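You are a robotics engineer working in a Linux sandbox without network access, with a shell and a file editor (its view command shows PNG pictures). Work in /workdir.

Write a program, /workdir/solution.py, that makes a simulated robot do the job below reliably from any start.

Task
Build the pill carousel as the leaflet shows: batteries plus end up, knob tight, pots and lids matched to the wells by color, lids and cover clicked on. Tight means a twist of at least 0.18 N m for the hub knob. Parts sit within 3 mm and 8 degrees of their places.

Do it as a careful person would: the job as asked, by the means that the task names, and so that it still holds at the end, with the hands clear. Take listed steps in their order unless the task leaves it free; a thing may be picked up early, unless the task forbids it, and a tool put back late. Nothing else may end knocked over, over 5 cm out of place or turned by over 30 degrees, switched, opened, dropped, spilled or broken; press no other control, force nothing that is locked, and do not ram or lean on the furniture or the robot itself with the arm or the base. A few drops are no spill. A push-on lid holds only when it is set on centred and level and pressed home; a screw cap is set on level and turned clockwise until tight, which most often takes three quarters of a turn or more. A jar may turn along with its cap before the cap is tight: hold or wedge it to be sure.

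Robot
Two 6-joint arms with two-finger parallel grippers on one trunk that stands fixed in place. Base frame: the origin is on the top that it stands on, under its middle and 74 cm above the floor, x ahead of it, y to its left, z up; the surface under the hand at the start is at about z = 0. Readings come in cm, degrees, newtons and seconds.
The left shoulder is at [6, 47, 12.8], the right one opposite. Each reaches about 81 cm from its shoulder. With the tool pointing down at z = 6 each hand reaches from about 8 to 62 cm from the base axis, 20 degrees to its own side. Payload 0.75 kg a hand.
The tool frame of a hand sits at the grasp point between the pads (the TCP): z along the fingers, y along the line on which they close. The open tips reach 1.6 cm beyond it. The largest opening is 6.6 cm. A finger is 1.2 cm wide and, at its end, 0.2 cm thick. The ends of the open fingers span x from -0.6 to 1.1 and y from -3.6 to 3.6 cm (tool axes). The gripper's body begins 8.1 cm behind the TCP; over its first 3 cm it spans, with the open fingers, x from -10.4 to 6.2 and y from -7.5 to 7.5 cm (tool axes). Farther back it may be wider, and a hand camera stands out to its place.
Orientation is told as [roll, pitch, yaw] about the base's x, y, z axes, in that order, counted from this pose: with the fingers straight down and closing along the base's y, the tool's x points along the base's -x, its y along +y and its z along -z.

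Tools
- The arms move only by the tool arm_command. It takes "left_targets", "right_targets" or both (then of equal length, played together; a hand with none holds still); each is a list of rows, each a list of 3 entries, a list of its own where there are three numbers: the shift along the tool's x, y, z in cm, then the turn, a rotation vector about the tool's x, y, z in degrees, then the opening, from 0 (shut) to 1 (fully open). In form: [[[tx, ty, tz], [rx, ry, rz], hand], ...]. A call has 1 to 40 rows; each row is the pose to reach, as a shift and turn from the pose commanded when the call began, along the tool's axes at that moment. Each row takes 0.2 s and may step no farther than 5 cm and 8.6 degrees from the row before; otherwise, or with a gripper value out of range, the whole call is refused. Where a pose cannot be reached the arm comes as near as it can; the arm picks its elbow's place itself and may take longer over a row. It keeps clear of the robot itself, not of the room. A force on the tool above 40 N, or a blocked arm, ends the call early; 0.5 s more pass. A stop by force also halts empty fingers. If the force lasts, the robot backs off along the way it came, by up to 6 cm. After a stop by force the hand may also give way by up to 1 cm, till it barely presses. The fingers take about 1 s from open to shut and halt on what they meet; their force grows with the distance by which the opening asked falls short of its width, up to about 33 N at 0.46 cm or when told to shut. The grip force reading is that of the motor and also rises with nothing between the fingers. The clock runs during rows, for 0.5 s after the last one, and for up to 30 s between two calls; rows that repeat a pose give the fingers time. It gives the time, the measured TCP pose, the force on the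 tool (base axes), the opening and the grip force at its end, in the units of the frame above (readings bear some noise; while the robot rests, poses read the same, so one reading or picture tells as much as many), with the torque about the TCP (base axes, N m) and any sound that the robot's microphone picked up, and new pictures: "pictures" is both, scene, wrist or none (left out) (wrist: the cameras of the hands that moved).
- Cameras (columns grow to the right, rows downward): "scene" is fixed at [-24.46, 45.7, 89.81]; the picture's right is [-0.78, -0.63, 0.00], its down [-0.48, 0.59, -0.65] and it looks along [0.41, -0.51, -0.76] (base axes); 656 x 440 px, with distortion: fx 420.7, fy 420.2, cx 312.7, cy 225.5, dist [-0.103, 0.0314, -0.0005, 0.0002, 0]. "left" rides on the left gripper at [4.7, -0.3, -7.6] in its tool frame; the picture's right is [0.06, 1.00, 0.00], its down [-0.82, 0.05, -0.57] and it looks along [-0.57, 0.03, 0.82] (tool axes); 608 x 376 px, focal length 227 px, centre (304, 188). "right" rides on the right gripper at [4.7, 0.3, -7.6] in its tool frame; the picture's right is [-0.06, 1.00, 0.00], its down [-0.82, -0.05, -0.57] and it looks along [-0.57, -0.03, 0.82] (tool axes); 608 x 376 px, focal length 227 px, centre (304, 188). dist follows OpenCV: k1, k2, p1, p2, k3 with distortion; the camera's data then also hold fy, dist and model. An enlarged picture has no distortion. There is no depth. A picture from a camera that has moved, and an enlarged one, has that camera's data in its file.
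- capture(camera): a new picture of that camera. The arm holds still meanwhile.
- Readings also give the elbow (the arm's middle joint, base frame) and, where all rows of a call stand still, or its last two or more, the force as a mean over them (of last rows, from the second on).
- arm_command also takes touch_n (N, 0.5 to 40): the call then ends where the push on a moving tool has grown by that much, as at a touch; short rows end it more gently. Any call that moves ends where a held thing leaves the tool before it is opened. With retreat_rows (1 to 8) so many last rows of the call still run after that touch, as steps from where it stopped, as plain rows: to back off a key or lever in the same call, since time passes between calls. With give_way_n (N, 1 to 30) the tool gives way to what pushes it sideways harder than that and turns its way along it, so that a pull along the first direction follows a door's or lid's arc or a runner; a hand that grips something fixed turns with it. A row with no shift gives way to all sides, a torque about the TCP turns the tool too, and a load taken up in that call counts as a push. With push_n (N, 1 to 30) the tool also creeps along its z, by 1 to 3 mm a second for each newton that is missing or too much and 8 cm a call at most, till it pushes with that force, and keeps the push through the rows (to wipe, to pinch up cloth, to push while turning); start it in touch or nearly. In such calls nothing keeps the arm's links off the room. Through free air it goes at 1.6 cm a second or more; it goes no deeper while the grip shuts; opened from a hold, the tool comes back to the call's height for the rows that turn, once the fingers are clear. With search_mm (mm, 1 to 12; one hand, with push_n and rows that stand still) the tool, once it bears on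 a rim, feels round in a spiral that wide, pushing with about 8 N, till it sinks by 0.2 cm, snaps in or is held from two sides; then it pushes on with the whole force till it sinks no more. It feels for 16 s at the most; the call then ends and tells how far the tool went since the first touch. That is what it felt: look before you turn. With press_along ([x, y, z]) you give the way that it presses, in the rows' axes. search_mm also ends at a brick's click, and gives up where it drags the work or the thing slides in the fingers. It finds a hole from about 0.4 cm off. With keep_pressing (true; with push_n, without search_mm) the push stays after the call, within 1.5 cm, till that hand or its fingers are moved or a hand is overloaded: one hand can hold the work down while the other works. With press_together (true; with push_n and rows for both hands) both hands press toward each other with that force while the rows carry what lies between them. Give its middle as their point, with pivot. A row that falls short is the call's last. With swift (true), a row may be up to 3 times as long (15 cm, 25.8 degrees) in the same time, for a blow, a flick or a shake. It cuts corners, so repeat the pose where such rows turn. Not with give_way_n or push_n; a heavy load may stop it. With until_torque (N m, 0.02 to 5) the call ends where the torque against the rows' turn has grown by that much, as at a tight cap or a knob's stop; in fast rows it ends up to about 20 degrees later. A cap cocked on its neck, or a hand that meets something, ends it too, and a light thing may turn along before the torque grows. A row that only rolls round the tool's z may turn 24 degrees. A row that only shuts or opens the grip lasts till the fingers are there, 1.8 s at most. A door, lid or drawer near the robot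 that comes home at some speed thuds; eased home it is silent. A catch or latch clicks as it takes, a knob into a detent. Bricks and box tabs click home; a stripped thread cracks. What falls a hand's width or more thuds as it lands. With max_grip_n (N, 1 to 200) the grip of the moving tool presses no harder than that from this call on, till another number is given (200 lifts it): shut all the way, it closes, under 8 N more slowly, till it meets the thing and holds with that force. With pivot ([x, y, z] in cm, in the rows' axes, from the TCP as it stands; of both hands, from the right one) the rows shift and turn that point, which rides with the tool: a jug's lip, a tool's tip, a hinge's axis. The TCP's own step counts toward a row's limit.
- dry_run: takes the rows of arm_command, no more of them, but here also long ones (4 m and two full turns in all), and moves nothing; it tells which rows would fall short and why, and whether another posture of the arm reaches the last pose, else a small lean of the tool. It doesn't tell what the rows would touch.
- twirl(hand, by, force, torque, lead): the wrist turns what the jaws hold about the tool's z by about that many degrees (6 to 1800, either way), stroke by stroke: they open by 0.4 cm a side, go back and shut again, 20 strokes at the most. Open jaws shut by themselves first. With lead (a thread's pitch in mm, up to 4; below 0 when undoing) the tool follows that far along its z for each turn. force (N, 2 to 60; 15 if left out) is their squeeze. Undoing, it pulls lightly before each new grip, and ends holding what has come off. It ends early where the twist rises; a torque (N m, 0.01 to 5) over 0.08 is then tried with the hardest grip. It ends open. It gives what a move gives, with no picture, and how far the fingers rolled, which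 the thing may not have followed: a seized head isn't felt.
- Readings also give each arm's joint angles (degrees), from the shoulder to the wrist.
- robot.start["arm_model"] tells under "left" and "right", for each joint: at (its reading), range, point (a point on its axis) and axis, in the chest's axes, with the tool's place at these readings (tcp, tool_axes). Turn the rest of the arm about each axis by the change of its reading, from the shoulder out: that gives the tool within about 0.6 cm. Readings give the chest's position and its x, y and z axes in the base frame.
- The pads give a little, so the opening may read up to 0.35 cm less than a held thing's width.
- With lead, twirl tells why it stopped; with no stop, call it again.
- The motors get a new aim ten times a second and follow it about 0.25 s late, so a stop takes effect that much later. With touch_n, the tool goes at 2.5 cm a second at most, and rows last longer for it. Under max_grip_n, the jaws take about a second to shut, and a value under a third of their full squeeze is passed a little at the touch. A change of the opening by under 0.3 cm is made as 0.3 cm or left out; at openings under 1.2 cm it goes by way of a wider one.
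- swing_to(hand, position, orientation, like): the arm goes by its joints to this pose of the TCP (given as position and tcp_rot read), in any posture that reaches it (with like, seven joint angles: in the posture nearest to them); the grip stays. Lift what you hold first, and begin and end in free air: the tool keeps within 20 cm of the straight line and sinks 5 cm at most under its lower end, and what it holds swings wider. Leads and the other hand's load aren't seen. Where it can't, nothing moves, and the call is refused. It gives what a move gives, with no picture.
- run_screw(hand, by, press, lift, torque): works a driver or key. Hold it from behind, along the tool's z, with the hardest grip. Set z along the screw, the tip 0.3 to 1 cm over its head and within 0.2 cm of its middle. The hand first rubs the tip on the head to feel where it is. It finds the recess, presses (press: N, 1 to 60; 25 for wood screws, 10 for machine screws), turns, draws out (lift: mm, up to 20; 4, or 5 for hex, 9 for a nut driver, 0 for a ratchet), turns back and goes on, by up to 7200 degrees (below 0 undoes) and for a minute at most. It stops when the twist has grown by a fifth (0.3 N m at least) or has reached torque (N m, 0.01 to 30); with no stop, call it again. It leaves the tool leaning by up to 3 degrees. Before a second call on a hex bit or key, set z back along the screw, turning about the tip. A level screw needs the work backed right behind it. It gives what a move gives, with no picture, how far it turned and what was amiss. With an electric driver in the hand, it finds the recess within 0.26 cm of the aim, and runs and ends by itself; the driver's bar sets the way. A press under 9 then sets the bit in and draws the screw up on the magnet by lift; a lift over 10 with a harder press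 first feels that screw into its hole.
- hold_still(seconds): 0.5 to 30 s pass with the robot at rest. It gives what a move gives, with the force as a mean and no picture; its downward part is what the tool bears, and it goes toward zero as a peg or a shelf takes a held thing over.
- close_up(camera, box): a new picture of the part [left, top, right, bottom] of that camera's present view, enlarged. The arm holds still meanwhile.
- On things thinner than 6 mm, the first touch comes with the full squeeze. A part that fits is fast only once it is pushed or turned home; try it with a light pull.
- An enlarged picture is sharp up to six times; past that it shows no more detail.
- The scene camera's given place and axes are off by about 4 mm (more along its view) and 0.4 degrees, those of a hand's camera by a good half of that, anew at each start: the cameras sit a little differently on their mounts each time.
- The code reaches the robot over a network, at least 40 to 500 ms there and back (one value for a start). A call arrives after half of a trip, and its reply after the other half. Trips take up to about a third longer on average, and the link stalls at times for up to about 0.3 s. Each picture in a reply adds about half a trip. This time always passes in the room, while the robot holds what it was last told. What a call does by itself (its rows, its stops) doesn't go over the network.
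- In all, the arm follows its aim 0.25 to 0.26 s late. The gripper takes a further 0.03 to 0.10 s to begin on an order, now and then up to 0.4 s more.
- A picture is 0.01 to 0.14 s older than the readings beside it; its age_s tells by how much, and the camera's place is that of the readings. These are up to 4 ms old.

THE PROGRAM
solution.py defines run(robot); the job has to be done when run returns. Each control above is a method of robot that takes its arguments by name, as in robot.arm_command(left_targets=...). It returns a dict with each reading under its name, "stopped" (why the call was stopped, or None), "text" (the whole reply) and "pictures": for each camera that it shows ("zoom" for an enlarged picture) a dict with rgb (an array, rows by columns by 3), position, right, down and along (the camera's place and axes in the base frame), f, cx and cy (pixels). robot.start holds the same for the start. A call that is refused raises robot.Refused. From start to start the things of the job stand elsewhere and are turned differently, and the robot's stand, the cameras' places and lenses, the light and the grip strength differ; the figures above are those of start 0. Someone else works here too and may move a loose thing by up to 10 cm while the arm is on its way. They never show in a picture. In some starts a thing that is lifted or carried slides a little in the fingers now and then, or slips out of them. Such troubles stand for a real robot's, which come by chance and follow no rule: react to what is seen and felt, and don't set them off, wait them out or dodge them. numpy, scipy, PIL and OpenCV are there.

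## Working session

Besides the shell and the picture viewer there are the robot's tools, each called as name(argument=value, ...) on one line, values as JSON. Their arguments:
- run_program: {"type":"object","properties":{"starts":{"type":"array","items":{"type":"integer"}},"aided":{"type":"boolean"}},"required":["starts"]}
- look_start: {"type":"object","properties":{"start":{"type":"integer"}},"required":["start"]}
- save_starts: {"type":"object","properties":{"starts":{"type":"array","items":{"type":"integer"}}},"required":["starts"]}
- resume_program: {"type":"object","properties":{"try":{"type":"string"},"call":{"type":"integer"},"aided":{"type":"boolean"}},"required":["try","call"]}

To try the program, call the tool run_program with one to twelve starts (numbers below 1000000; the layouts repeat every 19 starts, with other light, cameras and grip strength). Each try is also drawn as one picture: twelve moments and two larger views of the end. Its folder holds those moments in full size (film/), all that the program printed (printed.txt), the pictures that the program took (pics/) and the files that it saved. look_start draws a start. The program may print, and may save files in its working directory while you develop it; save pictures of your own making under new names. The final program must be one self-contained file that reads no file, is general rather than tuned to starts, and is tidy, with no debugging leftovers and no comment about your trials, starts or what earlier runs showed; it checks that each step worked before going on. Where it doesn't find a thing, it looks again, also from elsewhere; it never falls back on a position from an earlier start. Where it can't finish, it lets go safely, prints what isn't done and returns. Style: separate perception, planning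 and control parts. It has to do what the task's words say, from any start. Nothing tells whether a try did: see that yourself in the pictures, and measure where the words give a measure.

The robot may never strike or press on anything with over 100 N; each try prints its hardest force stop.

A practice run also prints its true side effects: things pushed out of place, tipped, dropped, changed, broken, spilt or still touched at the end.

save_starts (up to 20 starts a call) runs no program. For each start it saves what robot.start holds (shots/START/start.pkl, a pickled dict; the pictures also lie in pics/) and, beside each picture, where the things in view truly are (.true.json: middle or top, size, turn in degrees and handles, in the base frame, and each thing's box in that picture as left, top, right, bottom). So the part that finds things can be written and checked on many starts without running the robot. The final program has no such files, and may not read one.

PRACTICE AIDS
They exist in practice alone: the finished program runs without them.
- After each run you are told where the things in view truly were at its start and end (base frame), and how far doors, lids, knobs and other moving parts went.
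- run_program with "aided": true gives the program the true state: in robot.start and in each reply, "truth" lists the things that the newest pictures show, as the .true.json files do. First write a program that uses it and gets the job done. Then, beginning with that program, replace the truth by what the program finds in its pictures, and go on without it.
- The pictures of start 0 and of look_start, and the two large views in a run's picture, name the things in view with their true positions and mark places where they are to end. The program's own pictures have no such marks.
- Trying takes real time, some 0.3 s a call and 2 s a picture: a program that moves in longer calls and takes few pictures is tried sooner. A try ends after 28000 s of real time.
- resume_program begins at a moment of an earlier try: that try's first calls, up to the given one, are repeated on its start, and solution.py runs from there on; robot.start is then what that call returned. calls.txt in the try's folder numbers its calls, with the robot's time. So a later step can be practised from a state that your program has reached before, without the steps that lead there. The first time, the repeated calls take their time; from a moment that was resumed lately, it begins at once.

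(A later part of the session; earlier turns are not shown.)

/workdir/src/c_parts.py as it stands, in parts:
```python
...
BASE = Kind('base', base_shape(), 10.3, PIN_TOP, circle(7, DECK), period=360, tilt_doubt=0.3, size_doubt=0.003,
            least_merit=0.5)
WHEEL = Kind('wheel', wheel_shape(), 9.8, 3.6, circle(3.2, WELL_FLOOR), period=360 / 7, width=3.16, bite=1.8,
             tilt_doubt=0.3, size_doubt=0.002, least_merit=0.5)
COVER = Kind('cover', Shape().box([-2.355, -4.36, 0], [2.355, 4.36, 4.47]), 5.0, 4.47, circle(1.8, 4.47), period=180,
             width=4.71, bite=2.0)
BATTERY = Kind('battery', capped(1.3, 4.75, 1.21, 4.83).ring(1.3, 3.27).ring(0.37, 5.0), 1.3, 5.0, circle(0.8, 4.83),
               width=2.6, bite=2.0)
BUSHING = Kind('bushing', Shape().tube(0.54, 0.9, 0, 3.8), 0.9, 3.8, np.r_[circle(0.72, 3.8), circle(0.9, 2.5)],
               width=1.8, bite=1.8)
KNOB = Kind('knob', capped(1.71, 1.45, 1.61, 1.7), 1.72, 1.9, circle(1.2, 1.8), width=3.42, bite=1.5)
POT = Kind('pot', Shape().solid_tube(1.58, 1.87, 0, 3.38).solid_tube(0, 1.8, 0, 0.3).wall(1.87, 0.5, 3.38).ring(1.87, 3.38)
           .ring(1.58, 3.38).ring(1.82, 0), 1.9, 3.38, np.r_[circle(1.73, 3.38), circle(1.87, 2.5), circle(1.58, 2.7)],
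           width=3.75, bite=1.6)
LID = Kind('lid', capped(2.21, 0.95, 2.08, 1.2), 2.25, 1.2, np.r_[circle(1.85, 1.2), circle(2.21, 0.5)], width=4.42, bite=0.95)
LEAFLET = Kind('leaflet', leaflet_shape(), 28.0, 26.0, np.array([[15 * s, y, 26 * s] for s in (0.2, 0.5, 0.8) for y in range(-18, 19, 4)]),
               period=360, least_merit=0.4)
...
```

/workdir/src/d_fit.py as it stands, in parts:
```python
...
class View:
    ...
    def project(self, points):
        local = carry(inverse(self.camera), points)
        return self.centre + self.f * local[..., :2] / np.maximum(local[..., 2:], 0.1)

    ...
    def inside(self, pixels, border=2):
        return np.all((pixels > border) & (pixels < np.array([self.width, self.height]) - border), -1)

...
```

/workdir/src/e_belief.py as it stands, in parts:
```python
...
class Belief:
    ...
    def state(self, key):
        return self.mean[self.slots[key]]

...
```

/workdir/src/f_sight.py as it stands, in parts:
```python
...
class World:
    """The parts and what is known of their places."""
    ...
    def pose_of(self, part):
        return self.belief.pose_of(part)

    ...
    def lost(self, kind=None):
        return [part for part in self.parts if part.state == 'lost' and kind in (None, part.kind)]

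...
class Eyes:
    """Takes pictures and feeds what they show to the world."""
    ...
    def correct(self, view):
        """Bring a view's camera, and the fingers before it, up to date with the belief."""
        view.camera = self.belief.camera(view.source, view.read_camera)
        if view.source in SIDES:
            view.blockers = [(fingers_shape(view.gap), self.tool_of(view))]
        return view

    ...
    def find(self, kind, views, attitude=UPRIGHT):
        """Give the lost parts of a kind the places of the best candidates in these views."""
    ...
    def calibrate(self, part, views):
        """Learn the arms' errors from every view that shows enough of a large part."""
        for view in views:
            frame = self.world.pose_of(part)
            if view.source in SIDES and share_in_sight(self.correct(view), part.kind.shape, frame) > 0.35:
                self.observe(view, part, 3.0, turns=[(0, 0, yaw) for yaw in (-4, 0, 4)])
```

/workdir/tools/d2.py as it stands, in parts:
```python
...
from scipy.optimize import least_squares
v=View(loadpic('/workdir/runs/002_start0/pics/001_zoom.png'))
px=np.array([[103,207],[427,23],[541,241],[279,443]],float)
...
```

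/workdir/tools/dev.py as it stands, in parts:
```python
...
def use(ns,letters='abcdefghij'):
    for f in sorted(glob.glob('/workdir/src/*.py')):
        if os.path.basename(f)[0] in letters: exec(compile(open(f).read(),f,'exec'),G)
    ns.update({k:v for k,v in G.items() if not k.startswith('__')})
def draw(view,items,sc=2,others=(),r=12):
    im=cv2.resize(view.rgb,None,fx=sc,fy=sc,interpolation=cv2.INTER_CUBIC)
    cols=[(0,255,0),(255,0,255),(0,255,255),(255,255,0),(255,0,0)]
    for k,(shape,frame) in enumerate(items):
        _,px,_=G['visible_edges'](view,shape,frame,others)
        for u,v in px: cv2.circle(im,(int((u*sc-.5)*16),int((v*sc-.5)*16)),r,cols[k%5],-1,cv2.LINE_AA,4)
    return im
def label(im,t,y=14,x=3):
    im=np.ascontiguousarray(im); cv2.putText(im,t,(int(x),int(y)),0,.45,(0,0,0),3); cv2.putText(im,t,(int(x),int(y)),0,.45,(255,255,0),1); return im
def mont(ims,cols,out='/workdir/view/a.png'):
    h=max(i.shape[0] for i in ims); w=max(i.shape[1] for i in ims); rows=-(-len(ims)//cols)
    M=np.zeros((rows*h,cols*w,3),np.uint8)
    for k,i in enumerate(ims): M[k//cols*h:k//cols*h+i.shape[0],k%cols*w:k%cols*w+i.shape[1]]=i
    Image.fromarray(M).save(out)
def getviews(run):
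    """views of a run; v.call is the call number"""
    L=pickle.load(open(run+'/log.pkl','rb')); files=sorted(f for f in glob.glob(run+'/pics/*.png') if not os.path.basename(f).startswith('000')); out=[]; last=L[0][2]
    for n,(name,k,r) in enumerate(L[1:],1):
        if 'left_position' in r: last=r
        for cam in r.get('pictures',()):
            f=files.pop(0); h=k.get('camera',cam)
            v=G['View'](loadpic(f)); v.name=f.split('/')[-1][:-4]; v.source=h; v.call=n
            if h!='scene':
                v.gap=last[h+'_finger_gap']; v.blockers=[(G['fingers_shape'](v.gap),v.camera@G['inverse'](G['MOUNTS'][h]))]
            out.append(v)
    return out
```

```bash
cd /workdir/tools && sed -i "s/v=G\['View'\](loadpic(f)); v.name/v=G['View'](loadpic(f),h); v.name/" dev.py && cat > d3.py <<'EOF'
from dev import *
use(globals(),'abcdef')
from types import SimpleNamespace as NS
run=sys.argv[1]; out=open(f'/workdir/view/{run}.txt','w')
def note(*w): print(*[f'{x:.2f}' if isinstance(x,float) else x for x in w],file=out,flush=True)
G['note']=note
V=getviews('/workdir/runs/'+run); W=World(); E=Eyes(NS(robot=NS(start={'pictures':{}})),W)
wr=[v for v in V if v.source!='scene']
def T(name,f):
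    t=time.time(); f(); note('TIME',name,time.time()-t)
T('leaf',lambda:E.find(LEAFLET,[v for v in V if v.source=='scene']))
T('base',lambda:E.find(BASE,wr[5:7]+wr[13:15]+wr[:5]+wr[7:13])); T('cal',lambda:E.calibrate(W.base,wr))
T('wheel',lambda:E.find(WHEEL,wr)); T('cal',lambda:E.calibrate(W.wheel,wr))
for k in (POT,LID): T(k.name,lambda:E.find(k,wr[::-1]))
for k in (COVER,BATTERY,KNOB,BUSHING): T(k.name,lambda:E.find(k,wr))
print(run,'lost',[str(p) for p in W.lost()],W.belief.state('left')[:6],W.belief.state('right')[:6])
ims=[]
for v in V:
    E.correct(v); its=[(p.kind.shape,W.pose_of(p)) for p in W.parts if p.state!='lost']; im=draw(v,its,.7,r=9)
    for p in W.parts:
        if p.state!='lost' and v.source!='scene' and v.inside(v.project(W.pose_of(p)[:3,3])): u=v.project(W.pose_of(p)[:3,3])*.7; im=label(im,str(p),u[1]-18,u[0]-30)
    ims.append(im[:266,:430])
mont(ims,4,f'/workdir/view/{run}.png')
EOF
export OMP_NUM_THREADS=1; (python d3.py 007_start13; python d3.py 007_start16) & (python d3.py 007_start14; python d3.py 007_start17); wait; grep -E "TIME|found" ../view/007_start14.txt | cut -c1-110
```

```text
007_start14 lost ['green pot', 'green lid', 'battery'] [ 0.41  0.13  0.07 -1.14  0.62  3.32] [ 0.13 -0.12  0.27  0.06 -0.51 -1.39]
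007_start13 lost [] [-0.08  0.11  0.18  0.55  1.   -5.7 ] [-1.89 -0.25  0.34  3.66  0.99 -1.37]
007_start17 lost ['leaflet', 'green lid'] [ 0.64 -0.38 -0.42 -1.98  0.49 -0.94] [-0.28 -0.51  0.43  0.61 -1.36 -3.49]
007_start16 lost ['battery', 'battery'] [-0.22 -0.62  0.    1.13 -0.03 -0.76] [ 0.1   0.06  0.44 -0.61 -0.67 -2.68]
found leaflet [53.41  5.87 -0.48] sup 0.80 [280.     0.03   0.46]
TIME leaf 0.44
found base [ 31.52   8.4  -93.35] sup 0.73 [240.     0.07   0.4 ]
TIME base 5.79
TIME cal 2.87
found wheel [ 40.59  33.6  -78.1 ] sup 0.75 [10.91  0.08  0.77]
TIME wheel 7.51
TIME cal 2.70
found pink pot [ 21.31 -12.67  -0.  ] sup 0.93 [338.48   0.42   0.43]
found yellow pot [ 26.13 -31.33   0.03] sup 0.93 [40.    0.83  0.42]
found blue pot [ 28.15 -20.6   -0.  ] sup 0.91 [224.85   0.6    0.32]
found orange pot [ 23.42 -38.21   0.  ] sup 0.91 [24.16  0.78  0.75]
found purple pot [ 15.06 -20.67  -0.  ] sup 0.91 [276.21   0.49   0.46]
found red pot [10.24 -4.58 -0.01] sup 0.88 [1.88 0.75 0.5 ]
TIME pot 10.87
found yellow lid [ 37.15 -13.82  -0.  ] sup 0.93 [40.66  0.74  0.4 ]
found blue lid [ 46.33 -19.02   0.02] sup 0.93 [225.94   0.34   0.74]
found purple lid [ 50.48 -29.89   0.  ] sup 0.92 [293.9    0.34   0.34]
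found orange lid [ 54.49 -21.29   0.  ] sup 0.88 [22.6   0.68  0.45]
found pink lid [ 42.03 -26.29   0.02] sup 0.83 [338.03   0.33   0.84]
found red lid [ 42.02 -37.21   0.18] sup 0.73 [0.76 0.7  0.66]
TIME lid 3.47
found cover [ 26.92  60.23 153.66] sup 0.91 [5.71 0.04 0.98]
TIME cover 4.28
found battery [44.63 58.67  0.02] sup 0.70 [0. 0. 1.]
TIME battery 9.21
found knob [23.79 36.14 -0.01] sup 0.77 [249.23   0.1    0.25]
TIME knob 0.48
found bushing [16.95 26.9  -0.04] sup 0.71 [37.58  0.74  0.52]
TIME bushing 6.19
```

View /workdir/view/007_start17.png

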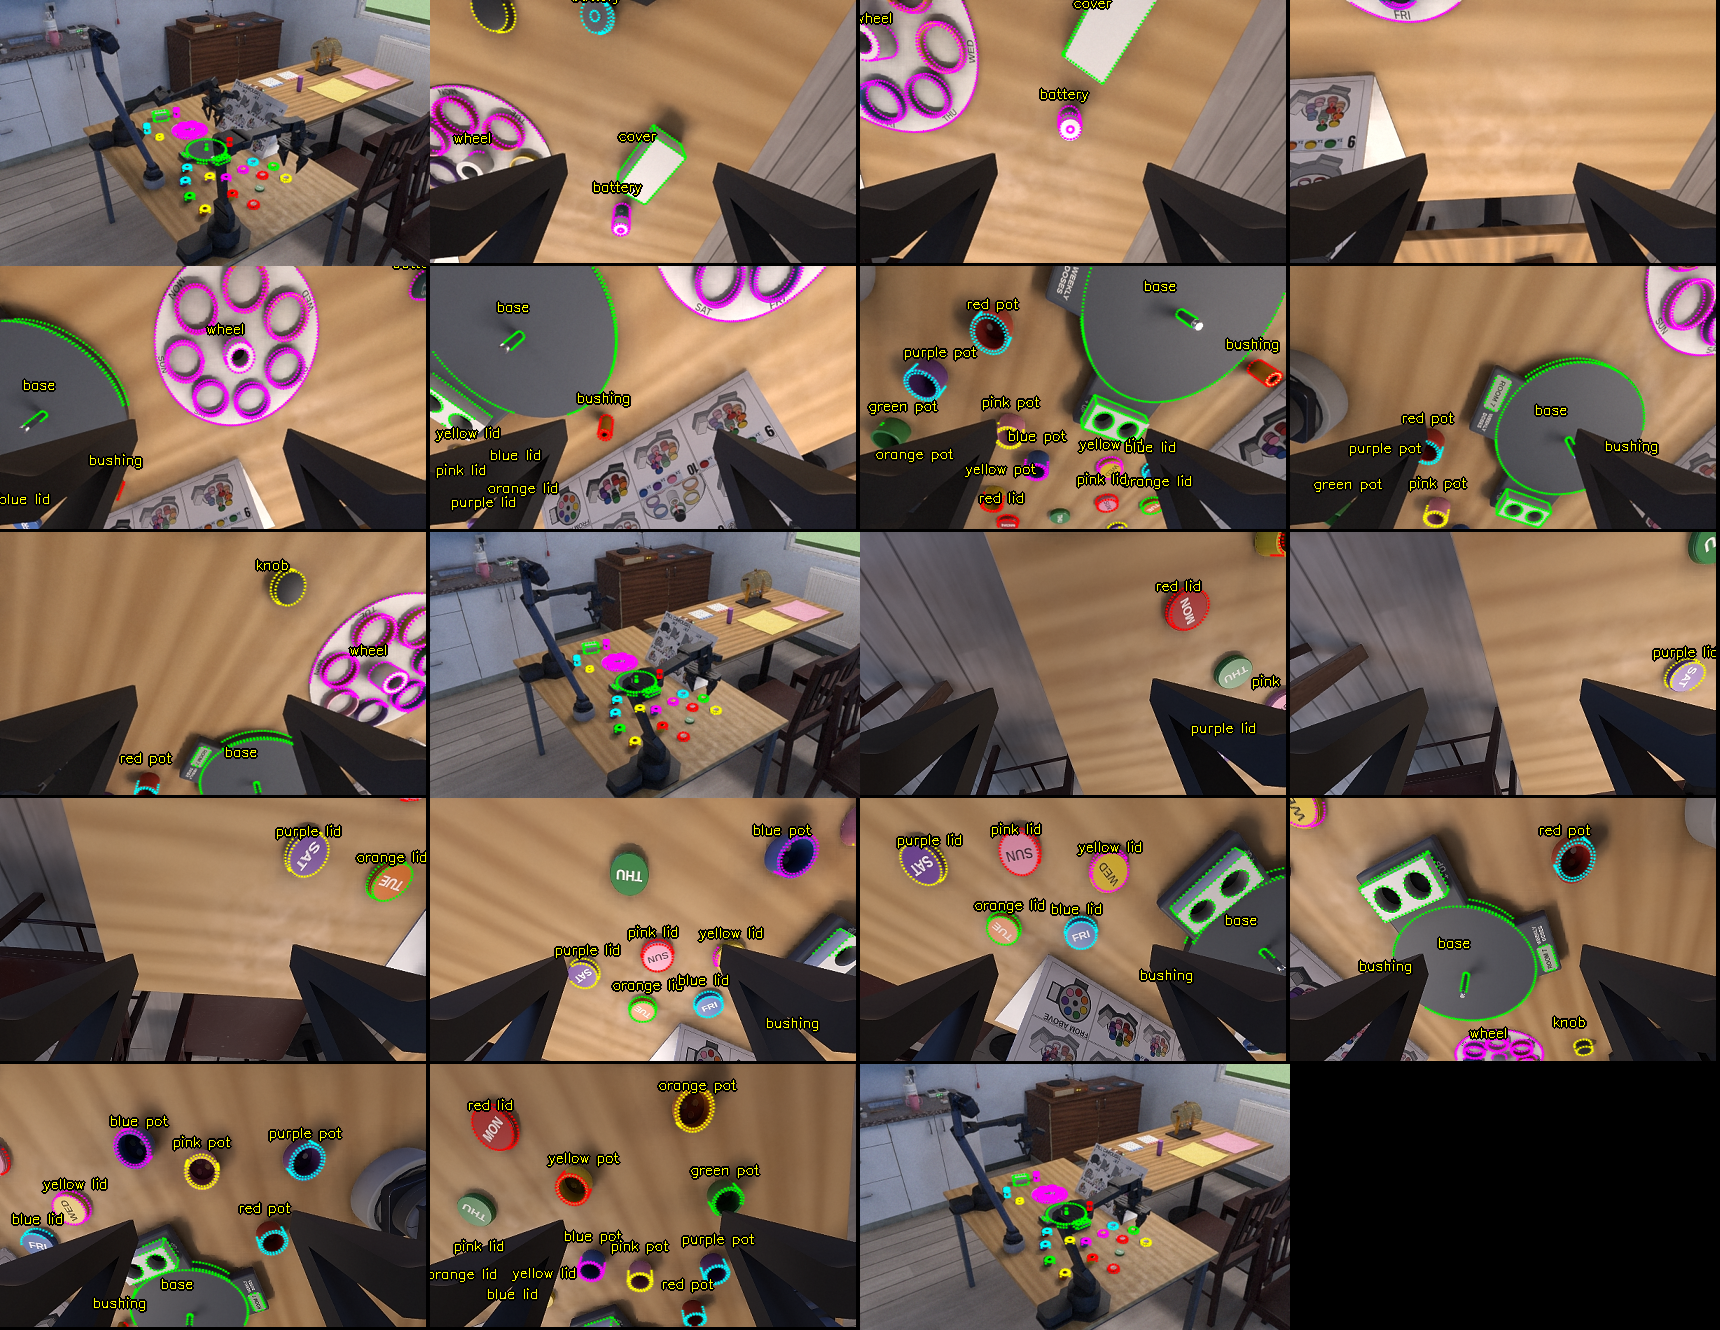

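```bash
cd /workdir/view && grep -hE "cand (lid|pot)" 007_start1?.txt | awk '{h=$(NF-3)} {print}' | grep -E "\[ ?(9|1[0-9])[0-9]\.[0-9 ]* +0\.[0-9]+ +0\.[0-9 ]+\]" | cut -c1-120 | head -12; grep -hE "cand (battery|leaflet)" 007_start1[467].txt | cut -c1-120 | head -24; grep -hE "observe" 007_start13.txt | cut -c1-130
```

```text
   cand pot right merit 0.90 0.90 85 [ 22.65 -37.51  -0.09] 0.00 [131.76   0.47   0.43] True
   cand pot right merit 0.38 0.41 38 [19.26 18.81 -0.08] -0.01 [171.43   0.07   0.39] False
   cand pot right merit 0.46 0.46 90 [ 37.74 -41.07   1.65] -0.01 [132.     0.53   0.59] True
   cand pot right merit 0.50 0.50 88 [ 37.93 -43.59   1.46] 0.00 [131.47   0.46   0.58] True
   cand pot right merit 0.90 0.90 86 [ 22.52 -37.64  -0.15] -0.00 [131.14   0.49   0.56] True
   cand pot right merit 0.37 0.48 33 [ 36.85 -42.99   0.04] -0.00 [91.7   0.29  0.36] False
   cand lid right merit 0.35 0.37 29 [18.95 18.4  -0.07] 0.00 [150.     0.16   0.27] False
   cand lid right merit 0.35 0.47 16 [17.6  33.07  0.11] -0.00 [198.62   0.38   0.3 ] True
   cand lid right merit 0.67 0.67 69 [ 38.4  -42.03   0.57] 0.05 [132.15   0.54   0.6 ] True
   cand lid right merit 0.75 0.75 68 [ 38.42 -42.43   0.46] -0.00 [132.09   0.47   0.58] True
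   cand lid right merit 0.73 0.93 26 [ 38.26 -42.31   0.  ] 0.00 [97.96  0.31  0.31] True
   cand pot right merit 0.50 0.50 71 [ 31.27 -32.29   0.68] -0.01 [113.9    0.27   0.43] True
   cand leaflet scene merit 0.80 0.80 116 [53.28  6.25  0.95] -0.48 [280.     0.03   0.46] True
   cand leaflet scene merit 0.36 0.36 96 [ 49.53 -58.17   0.57] -88.77 [16.8   0.44  0.22] False
   cand leaflet scene merit 0.52 0.52 144 [44.82 52.39  0.04] -1.51 [29.61  0.38  0.78] False
   cand battery left merit 0.57 0.57 83 [21.94 50.57 -0.03] 0.00 [330.     0.06   0.54] True
   cand battery left merit 0.70 0.70 63 [44.81 58.73 -0.13] 0.00 [0. 0. 1.] True
   cand battery left merit 0.69 0.69 78 [44.82 58.66 -0.01] 0.01 [0. 0. 1.] True
   cand battery right merit 0.39 0.39 61 [ 63.18 -59.55   0.02] -0.01 [5.45 0.31 0.14] False
   cand leaflet scene merit 0.71 0.71 126 [47.98 10.36  0.06] -0.59 [309.23   0.12   0.44] True
   cand leaflet scene merit 0.71 0.71 128 [47.72 10.23  0.22] -0.80 [330.     0.23   0.51] True
   cand leaflet scene merit 0.72 0.72 128 [47.92 10.36  0.09] -0.64 [295.     0.11   0.44] True
   cand battery left merit 0.44 0.44 39 [43.28 56.93 -0.23] -0.00 [15.    0.11  0.21] False
   cand battery left merit 0.36 0.38 42 [72.27 29.31  0.18] 0.00 [355.     0.46   0.05] False
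   cand battery left merit 0.72 0.72 61 [ 8.06 19.53 -0.07] -0.01 [251.25   0.11   0.29] False
   cand leaflet scene merit 0.80 0.80 67 [ 19.54 -59.84   0.17] -90.31 None False
   cand leaflet scene merit 0.80 0.80 66 [ 21.04 -59.56  -0.08] -90.07 None False
   cand leaflet scene merit 0.79 0.79 68 [ 15.41 -59.63  -0.09] -90.00 None False
   cand leaflet scene merit 0.80 0.80 67 [ 19.53 -59.83   0.17] -90.37 None False
   cand leaflet scene merit 0.80 0.80 66 [ 21.03 -59.56  -0.08] -90.11 None False
   cand leaflet scene merit 0.79 0.79 68 [ 15.42 -59.62  -0.09] -89.97 None False
   cand leaflet scene merit 0.80 0.80 67 [ 19.53 -59.83   0.17] -90.36 None False
   cand leaflet scene merit 0.81 0.81 66 [ 21.02 -59.55  -0.08] -90.12 None False
   cand leaflet scene merit 0.80 0.80 68 [ 15.42 -59.64  -0.09] -89.98 None False
   cand battery left merit 0.70 0.70 66 [42.96 55.36 -0.15] -0.00 [0. 0. 1.] True
   cand battery left merit 0.62 0.62 86 [18.7  46.94 -0.27] 0.01 [325.71   0.07   0.39] True
   observe base left sup 0.60 340 miss [ 0.81 -0.65  0.4 ] [-1.24  0.48  3.75] sur 1.26 now [31.44 -4.34  7.01] tint [224.35   0.2
   observe base left sup 0.61 233 miss [0.5  0.2  0.15] [ 0.01 -0.6   0.54] sur 1.30 now [31.39 -4.46  5.52] tint [224.68   0.21  
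   observe base right sup 0.64 230 miss [ 0.02  1.01 -0.78] [-0.58 -0.71  0.22] sur 3.76 now [31.54 -4.14  6.8 ] tint [226.15   0.
   observe base right sup 0.76 307 miss [-0.49  0.11  0.25] [ 0.26  0.72 -0.09] sur 4.12 now [31.01 -4.45  7.22] tint [225.     0.
   observe base right sup 0.74 243 miss [-0.02 -0.05  0.29] [-0.14  0.98 -0.13] sur 2.65 now [31.   -4.44  7.26] tint [230.27   0.
   observe base right sup 0.70 131 miss [ 0.22 -0.25  0.23] [-0.15 -0.58 -0.78] sur 2.51 now [30.95 -4.44  7.34] tint [230.     0.
   observe wheel left sup 0.77 949 miss [-0.    0.    0.02] [-0.21 -0.08 -0.01] sur 0.41 now [ 40.27  24.82 -68.63] tint [244.14  
   observe wheel left sup 0.78 833 miss [-0.12 -0.02  0.02] [-0.05  0.12  0.04] sur 1.68 now [ 40.22  24.91 -68.93] tint [255.    
   observe wheel left sup 0.79 585 miss [ 0.03  0.13 -0.08] [-0.   -0.09  0.01] sur 0.97 now [ 40.37  24.93 -69.01] tint [254.48  
   observe wheel right sup 0.75 457 miss [ 0.82 -0.34  0.35] [ 0.7   0.19 -1.63] sur 6.19 now [ 40.23  24.79 -69.29] tint [324.   
```

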